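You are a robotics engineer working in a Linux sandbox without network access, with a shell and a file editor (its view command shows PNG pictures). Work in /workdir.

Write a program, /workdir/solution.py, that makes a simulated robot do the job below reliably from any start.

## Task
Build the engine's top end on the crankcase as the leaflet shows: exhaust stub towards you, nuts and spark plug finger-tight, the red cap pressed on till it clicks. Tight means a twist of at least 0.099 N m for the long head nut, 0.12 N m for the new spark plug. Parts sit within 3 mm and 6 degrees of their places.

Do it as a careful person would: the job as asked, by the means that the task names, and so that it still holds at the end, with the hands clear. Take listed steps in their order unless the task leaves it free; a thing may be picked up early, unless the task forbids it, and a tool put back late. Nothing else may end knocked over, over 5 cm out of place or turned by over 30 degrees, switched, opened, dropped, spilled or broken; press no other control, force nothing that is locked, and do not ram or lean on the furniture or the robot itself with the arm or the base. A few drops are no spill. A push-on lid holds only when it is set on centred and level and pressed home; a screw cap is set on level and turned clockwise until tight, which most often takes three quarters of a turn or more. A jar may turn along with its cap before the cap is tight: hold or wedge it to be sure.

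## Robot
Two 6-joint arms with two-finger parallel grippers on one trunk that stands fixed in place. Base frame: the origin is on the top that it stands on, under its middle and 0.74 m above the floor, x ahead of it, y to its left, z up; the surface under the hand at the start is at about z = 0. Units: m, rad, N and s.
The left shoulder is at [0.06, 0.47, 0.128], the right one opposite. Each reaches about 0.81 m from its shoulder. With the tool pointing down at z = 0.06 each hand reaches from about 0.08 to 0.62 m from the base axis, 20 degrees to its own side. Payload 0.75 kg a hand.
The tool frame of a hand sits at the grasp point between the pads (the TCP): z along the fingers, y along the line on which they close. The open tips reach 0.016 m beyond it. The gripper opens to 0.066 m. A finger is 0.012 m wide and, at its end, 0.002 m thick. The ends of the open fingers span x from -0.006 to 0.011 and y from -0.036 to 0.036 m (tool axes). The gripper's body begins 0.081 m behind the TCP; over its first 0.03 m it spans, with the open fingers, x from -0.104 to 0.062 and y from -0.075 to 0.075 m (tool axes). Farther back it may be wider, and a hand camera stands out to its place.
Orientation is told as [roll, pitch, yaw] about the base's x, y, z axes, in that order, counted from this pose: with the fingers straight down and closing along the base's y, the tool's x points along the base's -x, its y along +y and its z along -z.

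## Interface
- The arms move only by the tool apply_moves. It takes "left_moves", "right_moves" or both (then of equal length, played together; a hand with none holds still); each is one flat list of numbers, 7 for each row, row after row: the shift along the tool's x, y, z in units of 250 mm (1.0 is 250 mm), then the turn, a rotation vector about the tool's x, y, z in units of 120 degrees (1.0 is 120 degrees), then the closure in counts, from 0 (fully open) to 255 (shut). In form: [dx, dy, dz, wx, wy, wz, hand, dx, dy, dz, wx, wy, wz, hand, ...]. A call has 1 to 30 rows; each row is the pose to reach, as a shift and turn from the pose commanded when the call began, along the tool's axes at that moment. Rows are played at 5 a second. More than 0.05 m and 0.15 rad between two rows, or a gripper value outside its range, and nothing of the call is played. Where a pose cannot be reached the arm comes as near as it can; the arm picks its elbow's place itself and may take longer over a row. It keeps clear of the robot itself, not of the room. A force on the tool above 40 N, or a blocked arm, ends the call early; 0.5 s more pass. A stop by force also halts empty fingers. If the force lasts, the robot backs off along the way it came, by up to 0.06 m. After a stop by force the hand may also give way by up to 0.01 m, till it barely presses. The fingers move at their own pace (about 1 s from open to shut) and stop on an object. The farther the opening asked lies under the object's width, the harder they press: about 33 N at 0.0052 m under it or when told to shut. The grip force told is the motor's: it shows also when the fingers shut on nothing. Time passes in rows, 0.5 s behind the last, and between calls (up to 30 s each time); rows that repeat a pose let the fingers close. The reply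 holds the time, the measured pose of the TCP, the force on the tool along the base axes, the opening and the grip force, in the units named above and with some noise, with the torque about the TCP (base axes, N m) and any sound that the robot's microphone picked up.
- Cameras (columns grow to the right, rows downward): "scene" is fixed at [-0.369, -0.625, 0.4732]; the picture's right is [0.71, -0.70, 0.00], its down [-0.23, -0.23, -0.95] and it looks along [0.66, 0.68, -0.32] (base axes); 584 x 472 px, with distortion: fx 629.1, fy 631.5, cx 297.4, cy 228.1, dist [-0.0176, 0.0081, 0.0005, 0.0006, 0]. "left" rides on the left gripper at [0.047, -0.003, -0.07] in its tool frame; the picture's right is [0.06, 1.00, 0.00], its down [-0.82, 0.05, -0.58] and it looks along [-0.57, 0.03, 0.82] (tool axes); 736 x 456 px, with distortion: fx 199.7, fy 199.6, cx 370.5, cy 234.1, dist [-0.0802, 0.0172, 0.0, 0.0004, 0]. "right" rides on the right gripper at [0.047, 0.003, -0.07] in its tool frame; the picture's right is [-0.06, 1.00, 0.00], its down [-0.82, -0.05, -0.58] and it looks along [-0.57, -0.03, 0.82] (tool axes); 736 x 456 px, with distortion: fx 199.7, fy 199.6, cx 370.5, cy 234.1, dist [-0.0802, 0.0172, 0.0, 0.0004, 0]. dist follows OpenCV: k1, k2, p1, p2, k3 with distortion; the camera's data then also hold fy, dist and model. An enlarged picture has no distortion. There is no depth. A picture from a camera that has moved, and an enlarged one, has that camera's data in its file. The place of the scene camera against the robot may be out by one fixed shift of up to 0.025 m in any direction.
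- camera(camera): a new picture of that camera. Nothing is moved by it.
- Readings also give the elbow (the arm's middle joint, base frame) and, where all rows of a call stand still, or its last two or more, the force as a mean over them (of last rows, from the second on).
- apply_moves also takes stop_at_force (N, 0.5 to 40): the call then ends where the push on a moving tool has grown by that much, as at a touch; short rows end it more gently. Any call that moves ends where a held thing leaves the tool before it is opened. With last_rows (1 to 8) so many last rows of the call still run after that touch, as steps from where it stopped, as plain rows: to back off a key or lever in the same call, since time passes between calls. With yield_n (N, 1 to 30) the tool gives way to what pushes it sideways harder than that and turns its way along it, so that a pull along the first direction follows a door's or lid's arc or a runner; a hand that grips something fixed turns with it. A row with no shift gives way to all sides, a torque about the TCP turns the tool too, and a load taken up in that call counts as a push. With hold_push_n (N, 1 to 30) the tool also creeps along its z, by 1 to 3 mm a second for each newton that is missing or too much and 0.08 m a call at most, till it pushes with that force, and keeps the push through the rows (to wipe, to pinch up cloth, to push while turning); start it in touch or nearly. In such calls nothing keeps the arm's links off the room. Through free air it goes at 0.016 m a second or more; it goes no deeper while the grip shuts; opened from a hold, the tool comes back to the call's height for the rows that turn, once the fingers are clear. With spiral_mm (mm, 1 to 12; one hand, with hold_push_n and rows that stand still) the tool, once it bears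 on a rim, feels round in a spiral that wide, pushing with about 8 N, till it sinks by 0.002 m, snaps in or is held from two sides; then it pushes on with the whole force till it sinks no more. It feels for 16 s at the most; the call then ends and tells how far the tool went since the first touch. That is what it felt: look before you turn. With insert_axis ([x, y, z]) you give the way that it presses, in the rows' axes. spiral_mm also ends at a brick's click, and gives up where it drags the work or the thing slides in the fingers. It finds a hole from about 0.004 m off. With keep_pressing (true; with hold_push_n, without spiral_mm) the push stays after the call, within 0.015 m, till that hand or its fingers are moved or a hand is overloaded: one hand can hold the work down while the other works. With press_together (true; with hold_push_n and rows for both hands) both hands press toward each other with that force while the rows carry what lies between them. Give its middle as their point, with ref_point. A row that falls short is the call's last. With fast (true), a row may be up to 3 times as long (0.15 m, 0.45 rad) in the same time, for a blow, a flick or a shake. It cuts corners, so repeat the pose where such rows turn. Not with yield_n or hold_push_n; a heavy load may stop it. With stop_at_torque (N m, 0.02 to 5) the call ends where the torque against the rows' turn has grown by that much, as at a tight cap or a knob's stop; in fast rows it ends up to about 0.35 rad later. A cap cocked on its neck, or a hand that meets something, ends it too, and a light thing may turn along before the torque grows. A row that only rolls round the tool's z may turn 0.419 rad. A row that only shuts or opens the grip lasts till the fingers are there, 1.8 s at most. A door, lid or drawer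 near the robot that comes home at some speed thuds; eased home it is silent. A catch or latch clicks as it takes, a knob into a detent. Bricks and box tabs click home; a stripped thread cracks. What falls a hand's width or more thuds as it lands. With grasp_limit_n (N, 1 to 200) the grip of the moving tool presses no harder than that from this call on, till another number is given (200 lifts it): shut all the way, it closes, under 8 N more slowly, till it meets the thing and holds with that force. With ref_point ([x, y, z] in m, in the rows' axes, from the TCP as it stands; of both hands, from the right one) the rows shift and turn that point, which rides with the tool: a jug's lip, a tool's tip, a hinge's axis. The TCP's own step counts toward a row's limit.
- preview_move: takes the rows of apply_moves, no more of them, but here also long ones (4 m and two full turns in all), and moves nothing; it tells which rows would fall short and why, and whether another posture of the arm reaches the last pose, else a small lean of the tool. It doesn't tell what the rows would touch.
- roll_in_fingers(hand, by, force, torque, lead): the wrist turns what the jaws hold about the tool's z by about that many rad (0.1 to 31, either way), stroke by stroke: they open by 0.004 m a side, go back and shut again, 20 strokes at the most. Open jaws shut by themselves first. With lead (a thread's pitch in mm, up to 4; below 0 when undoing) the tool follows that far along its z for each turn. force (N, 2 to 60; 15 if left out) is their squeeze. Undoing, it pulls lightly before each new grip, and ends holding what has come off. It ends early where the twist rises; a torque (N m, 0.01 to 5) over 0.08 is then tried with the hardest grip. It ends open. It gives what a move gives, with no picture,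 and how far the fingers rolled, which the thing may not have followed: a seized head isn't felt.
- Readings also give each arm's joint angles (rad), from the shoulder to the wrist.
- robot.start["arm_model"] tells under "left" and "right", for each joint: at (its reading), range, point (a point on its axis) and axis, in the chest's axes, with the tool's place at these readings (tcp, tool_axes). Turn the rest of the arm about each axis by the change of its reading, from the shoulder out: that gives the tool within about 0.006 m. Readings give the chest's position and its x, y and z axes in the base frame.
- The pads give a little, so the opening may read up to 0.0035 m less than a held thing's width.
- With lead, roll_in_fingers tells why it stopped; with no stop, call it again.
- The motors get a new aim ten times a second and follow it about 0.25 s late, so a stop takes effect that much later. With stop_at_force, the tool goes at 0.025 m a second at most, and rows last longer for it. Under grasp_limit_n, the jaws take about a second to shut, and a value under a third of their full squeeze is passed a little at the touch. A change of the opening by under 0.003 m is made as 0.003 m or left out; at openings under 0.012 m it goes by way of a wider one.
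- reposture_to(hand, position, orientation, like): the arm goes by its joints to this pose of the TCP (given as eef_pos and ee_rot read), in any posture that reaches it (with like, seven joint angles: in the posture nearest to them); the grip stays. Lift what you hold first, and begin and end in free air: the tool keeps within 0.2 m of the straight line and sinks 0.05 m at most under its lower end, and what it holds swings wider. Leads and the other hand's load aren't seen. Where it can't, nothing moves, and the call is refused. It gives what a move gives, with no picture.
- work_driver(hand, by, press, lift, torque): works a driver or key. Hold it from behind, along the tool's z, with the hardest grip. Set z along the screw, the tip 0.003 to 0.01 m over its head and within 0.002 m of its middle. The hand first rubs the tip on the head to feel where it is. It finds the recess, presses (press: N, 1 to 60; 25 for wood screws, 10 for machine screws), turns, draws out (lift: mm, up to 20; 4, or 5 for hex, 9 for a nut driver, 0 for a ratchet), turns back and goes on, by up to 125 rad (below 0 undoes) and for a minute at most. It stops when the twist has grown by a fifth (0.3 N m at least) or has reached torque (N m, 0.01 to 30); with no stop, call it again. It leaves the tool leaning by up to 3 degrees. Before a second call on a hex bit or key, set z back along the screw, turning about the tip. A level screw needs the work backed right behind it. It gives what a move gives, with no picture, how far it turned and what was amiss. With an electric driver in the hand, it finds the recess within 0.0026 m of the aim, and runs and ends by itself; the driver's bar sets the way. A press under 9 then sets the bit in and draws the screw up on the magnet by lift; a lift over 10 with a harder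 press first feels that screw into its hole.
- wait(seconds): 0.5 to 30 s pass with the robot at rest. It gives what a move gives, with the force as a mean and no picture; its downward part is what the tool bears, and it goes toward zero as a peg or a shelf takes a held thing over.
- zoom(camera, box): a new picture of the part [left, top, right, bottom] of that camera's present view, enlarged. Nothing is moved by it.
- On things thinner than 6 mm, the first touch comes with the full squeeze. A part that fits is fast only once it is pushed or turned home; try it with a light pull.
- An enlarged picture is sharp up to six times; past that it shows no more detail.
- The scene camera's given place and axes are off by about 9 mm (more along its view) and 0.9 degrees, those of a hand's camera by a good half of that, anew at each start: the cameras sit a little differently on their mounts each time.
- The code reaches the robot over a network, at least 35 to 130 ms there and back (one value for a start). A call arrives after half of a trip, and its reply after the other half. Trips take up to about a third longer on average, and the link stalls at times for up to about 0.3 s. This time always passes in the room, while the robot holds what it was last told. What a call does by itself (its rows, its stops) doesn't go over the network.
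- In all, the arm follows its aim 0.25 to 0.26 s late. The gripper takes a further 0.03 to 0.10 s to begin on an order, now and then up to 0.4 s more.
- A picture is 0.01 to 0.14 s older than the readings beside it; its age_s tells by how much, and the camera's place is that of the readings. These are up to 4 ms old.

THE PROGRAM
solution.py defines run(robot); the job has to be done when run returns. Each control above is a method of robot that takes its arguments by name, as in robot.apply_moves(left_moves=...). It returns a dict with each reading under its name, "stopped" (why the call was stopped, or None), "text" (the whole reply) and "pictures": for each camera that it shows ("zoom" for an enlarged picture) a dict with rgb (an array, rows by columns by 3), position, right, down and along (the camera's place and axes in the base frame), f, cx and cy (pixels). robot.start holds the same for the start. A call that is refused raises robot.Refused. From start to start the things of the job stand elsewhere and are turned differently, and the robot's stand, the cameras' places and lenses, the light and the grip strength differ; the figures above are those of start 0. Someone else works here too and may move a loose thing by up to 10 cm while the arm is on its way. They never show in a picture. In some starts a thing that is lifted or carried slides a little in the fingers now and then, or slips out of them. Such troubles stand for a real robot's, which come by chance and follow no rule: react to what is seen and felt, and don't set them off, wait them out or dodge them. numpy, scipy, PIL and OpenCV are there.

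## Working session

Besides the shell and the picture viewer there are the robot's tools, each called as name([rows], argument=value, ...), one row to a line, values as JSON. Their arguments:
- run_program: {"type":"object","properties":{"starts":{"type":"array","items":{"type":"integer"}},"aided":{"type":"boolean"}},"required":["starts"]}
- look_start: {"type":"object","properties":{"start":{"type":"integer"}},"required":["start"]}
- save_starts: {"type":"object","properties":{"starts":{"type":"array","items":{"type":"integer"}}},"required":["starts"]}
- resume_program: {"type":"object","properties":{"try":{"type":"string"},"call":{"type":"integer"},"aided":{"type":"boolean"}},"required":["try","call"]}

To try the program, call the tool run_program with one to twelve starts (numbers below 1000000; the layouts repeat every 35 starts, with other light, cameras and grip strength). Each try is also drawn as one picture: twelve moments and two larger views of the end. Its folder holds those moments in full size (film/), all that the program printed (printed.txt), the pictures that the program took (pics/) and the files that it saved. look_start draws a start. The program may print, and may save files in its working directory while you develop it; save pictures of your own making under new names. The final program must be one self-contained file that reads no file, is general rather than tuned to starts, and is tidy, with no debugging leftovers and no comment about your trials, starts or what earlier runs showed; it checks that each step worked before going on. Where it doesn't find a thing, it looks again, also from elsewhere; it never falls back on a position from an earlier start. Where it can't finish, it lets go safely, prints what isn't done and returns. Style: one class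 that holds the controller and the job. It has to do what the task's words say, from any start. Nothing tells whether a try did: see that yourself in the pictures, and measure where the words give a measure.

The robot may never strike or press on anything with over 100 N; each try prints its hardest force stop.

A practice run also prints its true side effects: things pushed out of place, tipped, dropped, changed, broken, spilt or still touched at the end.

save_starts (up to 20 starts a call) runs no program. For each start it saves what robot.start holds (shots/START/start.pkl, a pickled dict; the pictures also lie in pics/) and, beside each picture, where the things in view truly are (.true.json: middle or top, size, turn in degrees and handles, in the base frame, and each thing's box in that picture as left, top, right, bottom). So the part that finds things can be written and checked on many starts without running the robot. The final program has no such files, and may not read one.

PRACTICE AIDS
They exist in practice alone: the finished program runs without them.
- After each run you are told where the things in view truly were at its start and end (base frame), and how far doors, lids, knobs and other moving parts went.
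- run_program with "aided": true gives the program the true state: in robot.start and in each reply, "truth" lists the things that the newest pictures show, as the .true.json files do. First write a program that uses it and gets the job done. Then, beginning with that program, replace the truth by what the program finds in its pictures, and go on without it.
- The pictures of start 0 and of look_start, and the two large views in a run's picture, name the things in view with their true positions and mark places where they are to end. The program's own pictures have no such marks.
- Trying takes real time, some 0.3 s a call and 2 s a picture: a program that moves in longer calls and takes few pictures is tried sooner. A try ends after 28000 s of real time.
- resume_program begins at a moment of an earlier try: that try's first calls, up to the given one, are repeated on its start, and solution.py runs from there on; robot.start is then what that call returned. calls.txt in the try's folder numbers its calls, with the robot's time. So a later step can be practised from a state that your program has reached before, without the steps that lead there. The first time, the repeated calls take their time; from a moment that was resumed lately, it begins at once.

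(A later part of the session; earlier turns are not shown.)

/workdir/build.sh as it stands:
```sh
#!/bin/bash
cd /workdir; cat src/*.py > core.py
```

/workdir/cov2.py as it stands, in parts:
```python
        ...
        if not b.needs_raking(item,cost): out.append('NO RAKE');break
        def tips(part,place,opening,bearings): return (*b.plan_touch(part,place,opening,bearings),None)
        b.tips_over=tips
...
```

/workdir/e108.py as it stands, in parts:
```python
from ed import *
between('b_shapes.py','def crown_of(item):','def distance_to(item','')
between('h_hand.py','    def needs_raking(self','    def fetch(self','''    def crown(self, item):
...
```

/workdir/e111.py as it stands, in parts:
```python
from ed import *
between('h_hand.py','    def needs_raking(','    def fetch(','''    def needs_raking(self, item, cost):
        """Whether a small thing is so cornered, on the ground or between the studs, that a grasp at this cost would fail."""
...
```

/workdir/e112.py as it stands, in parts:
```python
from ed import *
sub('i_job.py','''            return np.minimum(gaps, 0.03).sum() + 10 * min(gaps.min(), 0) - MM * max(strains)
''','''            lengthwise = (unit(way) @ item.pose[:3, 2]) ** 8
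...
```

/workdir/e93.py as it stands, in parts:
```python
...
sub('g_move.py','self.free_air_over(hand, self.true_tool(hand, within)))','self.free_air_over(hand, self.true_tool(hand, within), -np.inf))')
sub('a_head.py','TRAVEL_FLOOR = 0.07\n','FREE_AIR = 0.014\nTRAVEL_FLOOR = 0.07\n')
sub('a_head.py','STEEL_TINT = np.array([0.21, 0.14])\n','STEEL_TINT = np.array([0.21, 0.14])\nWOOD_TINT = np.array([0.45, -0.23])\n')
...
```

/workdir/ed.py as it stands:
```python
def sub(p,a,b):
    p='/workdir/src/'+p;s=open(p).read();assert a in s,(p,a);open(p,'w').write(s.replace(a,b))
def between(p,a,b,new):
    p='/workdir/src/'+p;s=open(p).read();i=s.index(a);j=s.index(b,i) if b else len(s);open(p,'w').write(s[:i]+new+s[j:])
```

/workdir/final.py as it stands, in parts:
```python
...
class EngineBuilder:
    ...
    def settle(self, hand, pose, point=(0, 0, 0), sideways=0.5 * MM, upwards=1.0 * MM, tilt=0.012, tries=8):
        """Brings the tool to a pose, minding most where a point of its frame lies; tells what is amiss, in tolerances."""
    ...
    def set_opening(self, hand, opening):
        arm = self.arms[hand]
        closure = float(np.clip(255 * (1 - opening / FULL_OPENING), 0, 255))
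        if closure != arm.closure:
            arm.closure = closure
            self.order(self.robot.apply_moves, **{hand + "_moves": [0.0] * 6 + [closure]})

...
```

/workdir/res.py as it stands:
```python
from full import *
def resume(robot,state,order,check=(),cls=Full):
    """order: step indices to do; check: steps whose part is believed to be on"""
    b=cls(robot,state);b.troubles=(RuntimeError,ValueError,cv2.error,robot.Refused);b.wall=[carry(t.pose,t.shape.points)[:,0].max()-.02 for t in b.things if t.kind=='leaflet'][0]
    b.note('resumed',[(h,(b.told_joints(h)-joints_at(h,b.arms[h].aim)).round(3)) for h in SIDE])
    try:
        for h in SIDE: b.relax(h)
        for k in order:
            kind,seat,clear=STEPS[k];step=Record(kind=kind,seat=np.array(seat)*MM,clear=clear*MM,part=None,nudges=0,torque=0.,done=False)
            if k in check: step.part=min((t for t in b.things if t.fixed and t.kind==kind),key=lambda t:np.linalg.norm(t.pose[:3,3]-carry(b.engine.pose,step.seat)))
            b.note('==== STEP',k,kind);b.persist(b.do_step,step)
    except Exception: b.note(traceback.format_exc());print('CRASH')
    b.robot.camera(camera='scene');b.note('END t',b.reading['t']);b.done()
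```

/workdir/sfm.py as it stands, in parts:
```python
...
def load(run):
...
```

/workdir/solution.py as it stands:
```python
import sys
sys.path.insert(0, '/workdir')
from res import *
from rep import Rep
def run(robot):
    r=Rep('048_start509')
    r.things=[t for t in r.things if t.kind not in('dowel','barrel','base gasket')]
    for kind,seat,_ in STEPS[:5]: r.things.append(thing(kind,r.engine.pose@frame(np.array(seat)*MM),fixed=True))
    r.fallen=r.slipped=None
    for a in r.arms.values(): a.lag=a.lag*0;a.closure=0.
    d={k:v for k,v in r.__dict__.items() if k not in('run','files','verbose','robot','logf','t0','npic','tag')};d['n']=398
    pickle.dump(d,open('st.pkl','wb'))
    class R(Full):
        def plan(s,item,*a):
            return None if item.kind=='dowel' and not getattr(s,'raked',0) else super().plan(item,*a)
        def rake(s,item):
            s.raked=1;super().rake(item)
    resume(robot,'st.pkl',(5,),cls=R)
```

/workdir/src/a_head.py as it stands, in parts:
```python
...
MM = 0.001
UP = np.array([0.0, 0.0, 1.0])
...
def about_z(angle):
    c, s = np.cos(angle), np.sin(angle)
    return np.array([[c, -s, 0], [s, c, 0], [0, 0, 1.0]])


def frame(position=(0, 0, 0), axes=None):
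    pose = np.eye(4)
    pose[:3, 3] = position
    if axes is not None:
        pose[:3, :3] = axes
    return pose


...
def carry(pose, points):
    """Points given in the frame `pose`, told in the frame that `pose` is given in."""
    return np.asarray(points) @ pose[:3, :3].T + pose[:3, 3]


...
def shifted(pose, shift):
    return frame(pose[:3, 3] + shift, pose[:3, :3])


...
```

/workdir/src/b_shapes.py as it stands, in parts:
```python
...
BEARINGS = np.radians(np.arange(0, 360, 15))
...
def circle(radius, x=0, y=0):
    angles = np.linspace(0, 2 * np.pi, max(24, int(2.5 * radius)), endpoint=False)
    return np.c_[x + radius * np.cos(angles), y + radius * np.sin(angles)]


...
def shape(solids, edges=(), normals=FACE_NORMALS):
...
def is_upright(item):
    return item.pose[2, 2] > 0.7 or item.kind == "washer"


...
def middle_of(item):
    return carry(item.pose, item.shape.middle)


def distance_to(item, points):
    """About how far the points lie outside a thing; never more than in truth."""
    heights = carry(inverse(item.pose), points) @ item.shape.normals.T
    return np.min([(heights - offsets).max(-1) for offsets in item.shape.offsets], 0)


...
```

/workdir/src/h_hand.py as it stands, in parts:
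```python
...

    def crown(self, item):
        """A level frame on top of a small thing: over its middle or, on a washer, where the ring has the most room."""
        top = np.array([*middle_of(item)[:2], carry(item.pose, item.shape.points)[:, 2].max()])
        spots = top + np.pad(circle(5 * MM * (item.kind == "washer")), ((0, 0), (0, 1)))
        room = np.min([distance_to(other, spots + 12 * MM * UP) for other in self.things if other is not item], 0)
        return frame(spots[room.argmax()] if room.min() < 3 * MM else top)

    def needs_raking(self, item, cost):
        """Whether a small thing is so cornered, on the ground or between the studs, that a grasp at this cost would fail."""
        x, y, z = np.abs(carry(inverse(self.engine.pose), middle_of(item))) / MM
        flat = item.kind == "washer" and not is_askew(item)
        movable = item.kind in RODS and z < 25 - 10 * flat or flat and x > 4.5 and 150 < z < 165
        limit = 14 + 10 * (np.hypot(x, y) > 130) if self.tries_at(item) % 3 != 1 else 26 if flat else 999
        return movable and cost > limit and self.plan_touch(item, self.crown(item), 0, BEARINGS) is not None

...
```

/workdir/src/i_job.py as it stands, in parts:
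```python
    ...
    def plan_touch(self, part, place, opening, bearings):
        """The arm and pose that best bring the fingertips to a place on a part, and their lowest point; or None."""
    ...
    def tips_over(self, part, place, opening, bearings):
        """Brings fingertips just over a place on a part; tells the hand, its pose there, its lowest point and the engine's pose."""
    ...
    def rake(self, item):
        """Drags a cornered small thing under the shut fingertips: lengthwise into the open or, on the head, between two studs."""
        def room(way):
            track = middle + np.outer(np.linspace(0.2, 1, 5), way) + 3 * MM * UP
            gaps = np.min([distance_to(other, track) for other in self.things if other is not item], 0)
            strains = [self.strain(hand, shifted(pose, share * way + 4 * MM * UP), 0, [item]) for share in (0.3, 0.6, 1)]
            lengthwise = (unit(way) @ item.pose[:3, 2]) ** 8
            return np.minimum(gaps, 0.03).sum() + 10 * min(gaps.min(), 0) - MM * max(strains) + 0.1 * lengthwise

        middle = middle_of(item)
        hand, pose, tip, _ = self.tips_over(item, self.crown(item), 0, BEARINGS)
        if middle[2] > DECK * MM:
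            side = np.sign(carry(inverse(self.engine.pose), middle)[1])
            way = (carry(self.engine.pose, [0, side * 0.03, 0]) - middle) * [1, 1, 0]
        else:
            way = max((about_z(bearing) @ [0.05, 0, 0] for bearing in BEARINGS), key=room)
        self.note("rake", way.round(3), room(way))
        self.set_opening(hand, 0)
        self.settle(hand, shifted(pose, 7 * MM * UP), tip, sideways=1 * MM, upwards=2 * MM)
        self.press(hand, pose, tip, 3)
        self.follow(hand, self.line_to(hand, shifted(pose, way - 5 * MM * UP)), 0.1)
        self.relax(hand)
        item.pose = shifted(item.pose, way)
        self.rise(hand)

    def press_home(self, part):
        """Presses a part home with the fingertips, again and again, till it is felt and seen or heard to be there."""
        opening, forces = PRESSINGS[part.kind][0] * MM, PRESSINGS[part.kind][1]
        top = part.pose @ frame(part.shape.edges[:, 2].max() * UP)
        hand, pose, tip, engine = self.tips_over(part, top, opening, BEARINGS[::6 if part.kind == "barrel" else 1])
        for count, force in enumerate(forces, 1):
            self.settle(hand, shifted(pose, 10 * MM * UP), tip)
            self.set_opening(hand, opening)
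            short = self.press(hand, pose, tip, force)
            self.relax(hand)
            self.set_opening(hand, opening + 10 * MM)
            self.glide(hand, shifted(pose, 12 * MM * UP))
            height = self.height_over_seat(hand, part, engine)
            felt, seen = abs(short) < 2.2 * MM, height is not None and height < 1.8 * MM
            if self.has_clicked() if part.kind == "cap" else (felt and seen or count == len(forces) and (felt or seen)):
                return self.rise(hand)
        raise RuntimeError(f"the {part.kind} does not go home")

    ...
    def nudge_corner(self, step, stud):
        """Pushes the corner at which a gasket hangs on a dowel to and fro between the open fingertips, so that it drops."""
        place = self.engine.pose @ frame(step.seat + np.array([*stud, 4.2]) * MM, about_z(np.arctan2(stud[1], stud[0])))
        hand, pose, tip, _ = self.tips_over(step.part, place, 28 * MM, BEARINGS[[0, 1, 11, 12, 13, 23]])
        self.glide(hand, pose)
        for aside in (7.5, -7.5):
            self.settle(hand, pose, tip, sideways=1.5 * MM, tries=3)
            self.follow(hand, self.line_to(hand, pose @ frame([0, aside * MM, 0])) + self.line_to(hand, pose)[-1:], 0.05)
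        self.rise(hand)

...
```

resume_program(try="048_start509", call=398, aided=true)

```text
start 509: the program ran to its end; ended at 1160 s after 286 calls; force stops 4, the hardest at 40 N; side effects: none; picture: runs/054_start509/film.png
truly, at the start (base frame, m): grey base gasket middle [0.152, 0.294, 0.016], turned -65.0 degrees; copper head gasket middle [0.413, 0.319, 0.016], turned -79.0 degrees; black cylinder barrel middle [0.401, 0.155, 0.035], turned -14.0 degrees; finned cylinder head middle [0.131, 0.116, 0.015], turned 142.0 degrees; hollow dowel middle [0.275, 0.034, 0.015], turned 59.0 degrees; thick washer middle [0.264, -0.155, 0.021], turned -90.0 degrees; hollow dowel middle [0.484, -0.006, 0.007], turned 79.0 degrees; thick washer middle [0.264, -0.199, 0.021], turned -90.0 degrees; hollow dowel middle [0.365, -0.335, 0.007], turned -6.0 degrees; thick washer middle [0.264, -0.243, 0.021], turned -90.0 degrees; hollow dowel middle [0.318, -0.305, 0.016], turned -20.0 degrees; thick washer middle [0.264, -0.287, 0.021], turned -90.0 degrees; long head nut middle [0.562, -0.244, 0.007], turned -55.0 degrees; long head nut middle [0.25, -0.36, 0.007], turned 153.0 degrees; long head nut middle [0.226, -0.152, 0.016], turned 133.0 degrees; long head nut middle [0.14, -0.022, 0.007], turned -139.0 degrees
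truly, at the end (base frame, m): grey base gasket middle [0.295, -0.03, 0.069], turned 180.0 degrees; copper head gasket middle [0.413, 0.319, 0.016], turned -79.0 degrees; black cylinder barrel middle [0.28, -0.03, 0.105], turned -90.0 degrees; finned cylinder head middle [0.131, 0.116, 0.015], turned 142.0 degrees; hollow dowel middle [0.323, -0.058, 0.14], turned -32.0 degrees; thick washer middle [0.264, -0.155, 0.021], turned -90.0 degrees; hollow dowel middle [0.267, -0.002, 0.14], turned 76.0 degrees; thick washer middle [0.264, -0.199, 0.021], turned -90.0 degrees; hollow dowel middle [0.323, -0.058, 0.068], turned -150.0 degrees; thick washer middle [0.264, -0.243, 0.021], turned -90.0 degrees; hollow dowel middle [0.267, -0.002, 0.068], turned 28.0 degrees; thick washer middle [0.264, -0.287, 0.021], turned -90.0 degrees; long head nut middle [0.562, -0.244, 0.007], turned -55.0 degrees; long head nut middle [0.25, -0.36, 0.007], turned 153.0 degrees; long head nut middle [0.226, -0.152, 0.016], turned 135.0 degrees; long head nut middle [0.14, -0.022, 0.007], turned -139.0 degrees
Trying again: the dowel could not be brought within reach.
```

```bash
cd /workdir; grep "rake\|touch\|TROUBLE\|examine\|closed\|stopped\|pressed\|look dowel" runs/054_start509/log.txt | sed -E 's/ +/ /g' | cut -c1-150 | head -50; python - <<'EOF'
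import pickle,numpy as np
C=pickle.load(open('/workdir/runs/054_start509/calls.pkl','rb'));last=None
for c in C:
    for t in c['reply'].get('truth',[]):
        if 'dowel' in t['name'] and t['centre'][2]<.03:
            v=(tuple(np.round(t['centre'],3)),t.get('tilt'),t.get('turn',t.get('turned')))
            if v!=last: print(c['n'],v);last=v
EOF
```

```text
[440 p19] examine dowel [0.49, 0.27, 0.51, 0.29, 0.2, 0.3, 0.19, 0.32, 0.51] False [0.2763 0.0409 0.013 ]
[440 p19] touch dowel left 2.5 -0.64
[440 p19] touch dowel left 2.5 -0.64
[443 p20] look dowel [0.68] [-0.3 0.7 0.2 -1.5 0.2 -3.1]
[444 p20] rake [0. 0.05 0. ] 0.20119917307773436
[447 p20] pressed 3 [-3. 0.3 -2.3] [-1.5, 1.1, 7.1] 
[453 p21] examine dowel [0.03, 0.02, 0.03, 0.03, 0.04, 0.03, 0.03, 0.03, 0.04] False [0.2762 0.0939 0.005 ]
[493 p40] examine dowel [0.54, 0.27, 0.54, 0.32, 0.32, 0.35, 0.21, 0.28, 0.55] False [0.2813 0.0416 0.013 ]
[493 p40] touch dowel left 3.8 -0.64
[493 p40] touch dowel left 3.8 -0.64
[496 p41] look dowel [0.67] [-0.3 1. 0.1 -3.3 0.2 11.9]
[497 p41] rake [0. 0.05 0. ] 0.20574600752100752
[504 p41] pressed 3 [-2. 1.5 -1.9] [-2.4, 2.1, 8.1] 
[510 p42] examine dowel [0.02, 0.03, 0.03, 0.03, 0.02, 0.03, 0.02, 0.03, 0.04] False [0.2827 0.0921 0.005 ]
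[550 p61] examine dowel [0.57, 0.27, 0.57, 0.36, 0.26, 0.25, 0.23, 0.27, 0.57] False [0.2858 0.0422 0.013 ]
[550 p61] touch dowel left 14.0 -0.64
[550 p61] touch dowel left 14.0 -0.64
[553 p62] look dowel [0.7] [ -1.2 0. -0.1 -1.3 0.3 -19.8]
[554 p62] rake [0.013 0.048 0. ] 0.20526620188591999
[564 p62] pressed 3 [4.7 2.9 0.3] [0.7, -4.3, 10.4] 
[570 p63] examine dowel [0.03, 0.02, 0.03, 0.03, 0.03, 0.03, 0.03, 0.03, 0.04] False [0.2968 0.0916 0.005 ]
[610 p82] examine dowel [0.47, 0.24, 0.48, 0.24, 0.18, 0.22, 0.27, 0.47, 0.56] False [0.2796 0.0442 0.013 ]
[613 p83] look dowel [0.82] [ 0.6 0.3 -0.3 -1.4 0.1 36.7]
[615 p84] look dowel [0.82] [-0.3 -0.9 0.7 0.3 -0.1 4.6]
[624 p85] look dowel [0.84] [ 0.2 0. -0.3 -0.7 0.1 -3.3]
[625 p85] closed 0.0087 [ 0.3 -0.5 -0.1 -2.3 -0.8 5.7]
[629 p86] look dowel [0.83, 0.65, 0.68, 0.55] [-0.1 -0.1 0.3 1.4 -3.5 -0. ]
[632 p86] pressed 1.5 [ 0.7 1.6 -1.7] [-2.0, 6.2, 5.8] 
[635 p86] TROUBLE the dowel could not be brought within reach 
[642 p87] examine dowel [0.69, 0.7, 0.24, 0.26, 0.27, 0.26, 0.28, 0.26, 0.7] True [ 0.0813 -0.1572 0.0069]
[645 p88] look dowel [0.75] [ 0.7 -0.2 -0.2 0. 0. 0. ]
[647 p89] look dowel [0.79] [-0.1 0.5 -0.1 0. 0. 0. ]
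[652 p90] look dowel [0.83] [-0.1 -0.2 -0.2 0. 0. 0. ]
[653 p90] closed 0.0087 [ 0.3 -0.4 -0.2 4.8 7.2 0.1]
[656 p91] look dowel [0.78, 0.59, 0.7, 0.56] [-0. -0.5 -1. 1. -7.9 0. ]
[662 p93] look dowel [0.78, 0.65, 0.7, 0.3] [-0. -0. 0. -1.2 -2. 0. ]
[666 p95] look dowel [0.74, 0.65, 0.54, 0.27] [-0.1 -0. 0.6 7.8 42. -0.2]
[670 p95] touch dowel right 2.5 -1.0
[678 p96] stopped right stopped in row 10 (right hand): the force on the tool passed its limit at 40 N (the readings are from after the stop); the com
[678 p96] pressed 32 [ 0.4 0.2 -0.1] [0.1, 0.8, 1.5] 
[682 p97] look dowel [0.79, 0.61] [-0. 0. -1.1 -0.9 0.3 -0. ]
399 ((np.float64(0.276), np.float64(0.043), np.float64(0.013)), 90, None)
448 ((np.float64(0.281), np.float64(0.044), np.float64(0.013)), 90, None)
504 ((np.float64(0.282), np.float64(0.044), np.float64(0.013)), 90, None)
505 ((np.float64(0.285), np.float64(0.044), np.float64(0.013)), 90, None)
565 ((np.float64(0.28), np.float64(0.047), np.float64(0.013)), 90, None)
630 ((np.float64(0.083), np.float64(-0.157), np.float64(0.011)), 1, None)
631 ((np.float64(0.083), np.float64(-0.16), np.float64(0.013)), 0, None)
632 ((np.float64(0.084), np.float64(-0.158), np.float64(0.007)), 0, None)
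653 ((np.float64(0.083), np.float64(-0.158), np.float64(0.007)), 0, None)
```

```bash
cd /workdir && cat > e113.py <<'EOF'
from ed import *
between('h_hand.py','    def crown(','    def needs_raking(','''    def crown(self, item):
        """The place, opening and bearings for fingertips on top of a small thing: astride a lying one, so that it cannot roll."""
        top = np.array([*middle_of(item)[:2], carry(item.pose, item.shape.points)[:, 2].max()])
        if item.kind == "washer":
            spots = top + np.pad(circle(5 * MM), ((0, 0), (0, 1)))
            room = np.min([distance_to(other, spots + 12 * MM * UP) for other in self.things if other is not item], 0)
            return frame(spots[room.argmax()] if room.min() < 3 * MM else top), 0, BEARINGS
        astride = frame(top, about_z(np.arctan2(item.pose[1, 2], item.pose[0, 2]))), 6 * MM, LENGTHWISE
        return astride if not is_upright(item) and self.plan_touch(item, *astride) else (frame(top), 0, BEARINGS)

''')
sub('h_hand.py','self.plan_touch(item, self.crown(item), 0, BEARINGS) is not None','self.plan_touch(item, *self.crown(item)) is not None')
sub('i_job.py','''        middle = middle_of(item)
        hand, pose, tip, _ = self.tips_over(item, self.crown(item), 0, BEARINGS)
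''','''        middle = middle_of(item)
        place, opening, bearings = self.crown(item)
        hand, pose, tip, _ = self.tips_over(item, place, opening, bearings)
''')
sub('i_job.py','shifted(pose, share * way + 4 * MM * UP), 0, [item])','shifted(pose, share * way + 4 * MM * UP), opening, [item])')
sub('i_job.py','''        self.set_opening(hand, 0)
        self.settle(hand, shifted(pose, 7 * MM * UP), tip''','''        self.set_opening(hand, opening)
        self.settle(hand, shifted(pose, 7 * MM * UP), tip''')
sub('i_job.py','under the shut fingertips: lengthwise','under the fingertips: lengthwise')
sub('i_job.py','28 * MM, BEARINGS[[0, 1, 11, 12, 13, 23]])','28 * MM, LENGTHWISE)')
import re
for f in ('a_head.py','b_shapes.py'):
    s=open('src/'+f).read()
    m=re.search(r'^BEARINGS = .*\n',s,re.M)
    if m: open('src/'+f,'w').write(s[:m.end()]+'LENGTHWISE = BEARINGS[[0, 1, 11, 12, 13, 23]]\n'+s[m.end():]);print(f,m.group(0))
EOF
PYTHONPATH=. python e113.py && ./build.sh && python strip.py && sed -i "s/def tips(part,place,opening,bearings): return/def tips(part,place,opening,bearings): out.append('astride' if opening else 'shut');return/" cov2.py && wc -l v/cov2.txt && (awk '$13>22' v/cov1.txt v/cov2.txt | timeout 560 python cov2.py)
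```

```text
b_shapes.py BEARINGS = np.radians(np.arange(0, 360, 15))

lines 2444 longest 132 classes ['EngineBuilder']
unknown set()
unknown attrs set()
400 v/cov2.txt
044_start409 0 dowel 0.259 -0.133 0.005 eng -0.037 -0.105 [26, 'astride', [-0.05, 0.0], 13]
044_start409 17 cap 0.226 -0.047 0.010 eng -0.069 -0.019 [47, 'astride', [-0.03, -0.04], 14]
044_start406 5 dowel 0.123 0.021 0.005 eng -0.120 0.001 [34, 'astride', [0.01, -0.05], 13]
044_start411 1 dowel 0.328 0.257 0.005 eng 0.032 0.085 [34, 'astride', [-0.01, 0.05], 11]
050_start530 17 cap 0.084 -0.011 0.010 eng -0.215 0.022 [25, 'astride', [0.01, 0.05], 11]
050_start532 15 nut 0.528 -0.340 0.007 eng 0.291 -0.363 [45, 'astride', [0.0, 0.05], 14]
050_start532 5 dowel 0.217 0.085 0.013 eng -0.020 0.062 [48, 'shut', [0.03, 0.04], 8]
044_start414 1 dowel 0.022 0.071 0.005 eng -0.271 -0.004 [27, 'astride', [0.0, 0.05], 14]
044_start404 15 nut 0.272 -0.120 0.007 eng -0.023 -0.089 [31, 'astride', [-0.04, -0.02], 7]
044_start411 5 dowel 0.165 -0.383 0.005 eng -0.131 -0.555 ['none', 'shut', [0.04, 0.04], 12]
050_start536 17 cap 0.201 -0.037 0.010 eng -0.093 -0.007 [34, 'astride', [-0.05, -0.01], 13]
044_start402 1 dowel 0.423 -0.316 0.005 eng 0.125 -0.288 [27, 'astride', [0.05, -0.01], 8]
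050_start537 0 dowel 0.558 -0.262 0.005 eng 0.311 -0.232 [39, 'astride', [0.0, -0.05], 15]
044_start414 16 plug 0.184 -0.378 0.012 eng -0.109 -0.453 ['none', 'astride', [0.04, -0.04], 'none', 'astride', [0.02, -0.04], 5]
050_start532 15 nut 0.571 -0.298 0.007 eng 0.334 -0.321 [58, 'astride', [-0.05, 0.01], 7]
050_start527 1 dowel 0.398 -0.128 0.005 eng 0.090 -0.098 [32, 'astride', [0.03, 0.04], 11]
050_start525 12 nut 0.358 -0.028 0.007 eng 0.069 0.001 ['none', 'astride', [0.03, -0.04], 7]
044_start293 0 dowel 0.479 -0.191 0.005 eng 0.185 -0.158 [29, 'astride', [0.01, 0.05], 11]
```

resume_program(try="048_start509", call=398, aided=true)

```text
start 509: the program ran to its end; ended at 968 s after 207 calls; force stops 2, the hardest at 40 N; side effects: none; picture: runs/055_start509/film.png
truly, at the start (base frame, m): grey base gasket middle [0.152, 0.294, 0.016], turned -65.0 degrees; copper head gasket middle [0.413, 0.319, 0.016], turned -79.0 degrees; black cylinder barrel middle [0.401, 0.155, 0.035], turned -14.0 degrees; finned cylinder head middle [0.131, 0.116, 0.015], turned 142.0 degrees; hollow dowel middle [0.275, 0.034, 0.015], turned 59.0 degrees; thick washer middle [0.264, -0.155, 0.021], turned -90.0 degrees; hollow dowel middle [0.484, -0.006, 0.007], turned 79.0 degrees; thick washer middle [0.264, -0.199, 0.021], turned -90.0 degrees; hollow dowel middle [0.365, -0.335, 0.007], turned -6.0 degrees; thick washer middle [0.264, -0.243, 0.021], turned -90.0 degrees; hollow dowel middle [0.318, -0.305, 0.016], turned -20.0 degrees; thick washer middle [0.264, -0.287, 0.021], turned -90.0 degrees; long head nut middle [0.562, -0.244, 0.007], turned -55.0 degrees; long head nut middle [0.25, -0.36, 0.007], turned 153.0 degrees; long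 head nut middle [0.226, -0.152, 0.016], turned 133.0 degrees; long head nut middle [0.14, -0.022, 0.007], turned -139.0 degrees
truly, at the end (base frame, m): grey base gasket middle [0.295, -0.03, 0.069], turned 180.0 degrees; copper head gasket middle [0.413, 0.319, 0.016], turned -79.0 degrees; black cylinder barrel middle [0.28, -0.031, 0.105], turned -90.0 degrees; finned cylinder head middle [0.131, 0.116, 0.015], turned 142.0 degrees; hollow dowel middle [0.323, -0.058, 0.139], turned 70.0 degrees; thick washer middle [0.264, -0.155, 0.021], turned -90.0 degrees; hollow dowel middle [0.267, -0.002, 0.14], turned 76.0 degrees; thick washer middle [0.264, -0.199, 0.021], turned -90.0 degrees; thick washer middle [0.264, -0.243, 0.021], turned -90.0 degrees; thick washer middle [0.264, -0.287, 0.021], turned -90.0 degrees; long head nut middle [0.562, -0.244, 0.007], turned -55.0 degrees; long head nut middle [0.25, -0.36, 0.007], turned 153.0 degrees; long head nut middle [0.226, -0.152, 0.016], turned 135.0 degrees; long head nut middle [0.14, -0.022, 0.007], turned -139.0 degrees; new spark plug middle [0.432, -0.187, 0.01], turned -84.0 degrees; red plug cap middle [0.433, -0.045, 0.01], turned 65.0 degrees
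```

```bash
cd /workdir && ls runs | tail -5 && grep "rake\|touch\|TROUBLE\|examine\|closed\|pressed" runs/055_start509/log.txt | head -60
```

```text
051_start594
052_start574
053_start574
054_start509
055_start509
[440 p19] examine dowel [0.5, 0.34, 0.5, 0.26, 0.21, 0.27, 0.26, 0.38, 0.53] False [0.2767 0.0419 0.0131]
[440 p19] touch dowel left 4.3 -0.64
[440 p19] touch dowel left 4.3 -0.64
[440 p19] touch dowel left 4.3 -0.64
[440 p19] touch dowel left 4.3 -0.64
[445 p20] rake [0.   0.05 0.  ] 0.20279837593857347
[452 p20]   pressed 3 [-0.5  0.4 -0.1] [0.5, -3.6, 8.4] 
[458 p21] examine dowel [0.02, 0.02, 0.03, 0.03, 0.04, 0.03, 0.03, 0.02, 0.04] False [0.2777 0.0923 0.005 ]
[498 p40] examine dowel [0.3, 0.31, 0.23, 0.24, 0.29, 0.38, 0.3, 0.2, 0.38] False [0.2768 0.0512 0.005 ]
[512 p43] closed 0.0084 [ 0.3  1.1 -0.1  0.2  0.1  0.7]
[518 p44]   pressed 1.5 [-1.   0.5  0.2] [7.0, -4.4, 8.2] 
[524 p45] examine dowel [0.29, 0.31, 0.26, 0.54, 0.27, 0.2, 0.3, 0.17, 0.55] False [0.2569 0.1225 0.0056]
[542 p48] closed 0.0084 [ 1.   0.1  1.5 -0.9 -0.3 -3.8]
[549 p49]   pressed 1.5 [ 1.5  0.7 -0.4] [-3.4, 16.4, 6.0] 
[555 p50] examine dowel [0.73, 0.73, 0.25, 0.24, 0.26, 0.25, 0.28, 0.27, 0.73] True [ 0.081  -0.0994  0.0069]
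[567 p53] closed 0.0087 [-0.9  1.3 -0.5 -1.7  2.3  2.5]
[583 p58] touch dowel right 2.5 -1.0
[593 p59]   pressed 32 [0.3 0.3 0.1] [-1.0, -2.1, 0.3] 
[599 p60]   pressed 32 [-0.   0.6 -0.2] [0.1, -0.4, 2.6] 
```

```bash
cd /workdir && ./build.sh && python strip.py && wc -l final.py && diff backup/final_051.py final.py | head -300
```

```text
lines 2444 longest 132 classes ['EngineBuilder']
unknown set()
unknown attrs set()
2444 final.py
159a160
> LENGTHWISE = BEARINGS[[0, 1, 11, 12, 13, 23]]
1560c1561,1563
<             if np.linalg.norm(miss) < 1.2 + 0.08 * attempt or attempt == tries:
---
>             if stops == 2 and np.linalg.norm((miss * tolerance)[:3]) > 3.5 * MM:
>                 raise RuntimeError(f"the {hand} hand is blocked")
>             if np.linalg.norm(miss) < 1.2 + 0.08 * attempt or attempt == tries or stops == 2:
1567,1568d1569
<             if stops == 2:
<                 raise RuntimeError(f"the {hand} hand is blocked")
1792a1794,1798
>         def off_the_bench():
>             pose = item.pose @ grasp.pose
>             gap = self.gaps(hand, self.joints_for(hand, pose), grasp.opening)[0]
>             return pose if item.kind in (*GASKETS, "washer") else shifted(pose, max(0.5 * MM - gap, 0) * UP)
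> 
1802,1803c1808,1809
<         self.glide(hand, shifted(item.pose @ grasp.pose, 1 * MM * way))
<         self.settle(hand, item.pose @ grasp.pose, [0, 0, 10 * MM], sideways=0.7 * MM, upwards=0.7 * MM)
---
>         self.glide(hand, shifted(off_the_bench(), 1 * MM * way))
>         self.settle(hand, off_the_bench(), [0, 0, 10 * MM], sideways=0.7 * MM, upwards=0.7 * MM)
1867c1873
<     def free_spots(self, item):
---
>     def free_spots(self, item, count=12):
1873c1879
<         while len(chosen) < 12 and merit.max() > -np.inf:
---
>         while len(chosen) < count and merit.max() > -np.inf:
1898c1904
<         for spot in self.free_spots(item):
---
>         for spot in self.free_spots(item, 40):
1915c1921
<         """A level frame on top of a small thing: over its middle or, on a washer, where the ring has the most room."""
---
>         """The place, opening and bearings for fingertips on top of a small thing: astride a lying one, so that it cannot roll."""
1917,1919c1923,1928
<         spots = top + np.pad(circle(5 * MM * (item.kind == "washer")), ((0, 0), (0, 1)))
<         room = np.min([distance_to(other, spots + 12 * MM * UP) for other in self.things if other is not item], 0)
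<         return frame(spots[room.argmax()] if room.min() < 3 * MM else top)
---
>         if item.kind == "washer":
>             spots = top + np.pad(circle(5 * MM), ((0, 0), (0, 1)))
>             room = np.min([distance_to(other, spots + 12 * MM * UP) for other in self.things if other is not item], 0)
>             return frame(spots[room.argmax()] if room.min() < 3 * MM else top), 0, BEARINGS
>         astride = frame(top, about_z(np.arctan2(item.pose[1, 2], item.pose[0, 2]))), 6 * MM, LENGTHWISE
>         return astride if not is_upright(item) and self.plan_touch(item, *astride) else (frame(top), 0, BEARINGS)
1922c1931
<         """Whether a small thing lies so close to the engine, or a washer so near a stud, that a grasp at this cost would fail."""
---
>         """Whether a small thing is so cornered, on the ground or between the studs, that a grasp at this cost would fail."""
1925,1927c1934,1936
<         cornered = item.kind in RODS and np.hypot(x, y) < 130 if z < 25 else flat and x > 4.5 and 150 < z < 165
<         limit = 14 if self.tries_at(item) % 3 != 1 else 26 if flat else 999
<         return cornered and cost > limit and self.plan_touch(item, self.crown(item), 0, BEARINGS) is not None
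---
>         movable = item.kind in RODS and z < 25 - 10 * flat or flat and x > 4.5 and 150 < z < 165
>         limit = 14 + 10 * (np.hypot(x, y) > 130) if self.tries_at(item) % 3 != 1 else 26 if flat else 999
>         return movable and cost > limit and self.plan_touch(item, *self.crown(item)) is not None
2156c2165
<         """Drags a cornered small thing under the shut fingertips into the open or, on the head, to midway between two studs."""
---
>         """Drags a cornered small thing under the fingertips: lengthwise into the open or, on the head, between two studs."""
2160,2161c2169,2171
<             strains = [self.strain(hand, shifted(pose, share * way + 4 * MM * UP), 0, [item]) for share in (0.3, 0.6, 1)]
<             return np.minimum(gaps, 0.03).sum() + 10 * min(gaps.min(), 0) - MM * max(strains)
---
>             strains = [self.strain(hand, shifted(pose, share * way + 4 * MM * UP), opening, [item]) for share in (0.3, 0.6, 1)]
>             lengthwise = (unit(way) @ item.pose[:3, 2]) ** 8
>             return np.minimum(gaps, 0.03).sum() + 10 * min(gaps.min(), 0) - MM * max(strains) + 0.1 * lengthwise
2164c2174,2175
<         hand, pose, tip, _ = self.tips_over(item, self.crown(item), 0, BEARINGS)
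---
>         place, opening, bearings = self.crown(item)
>         hand, pose, tip, _ = self.tips_over(item, place, opening, bearings)
2170c2181
<         self.set_opening(hand, 0)
---
>         self.set_opening(hand, opening)
2212c2223
<         hand, pose, tip, _ = self.tips_over(step.part, place, 28 * MM, BEARINGS[[0, 1, 11, 12, 13, 23]])
---
>         hand, pose, tip, _ = self.tips_over(step.part, place, 28 * MM, LENGTHWISE)
```

```bash
cd /workdir && cp final.py solution.py && cp final.py backup/final_056.py && python -c "import ast;ast.parse(open('solution.py').read());print('ok')"
```

```text
ok
```

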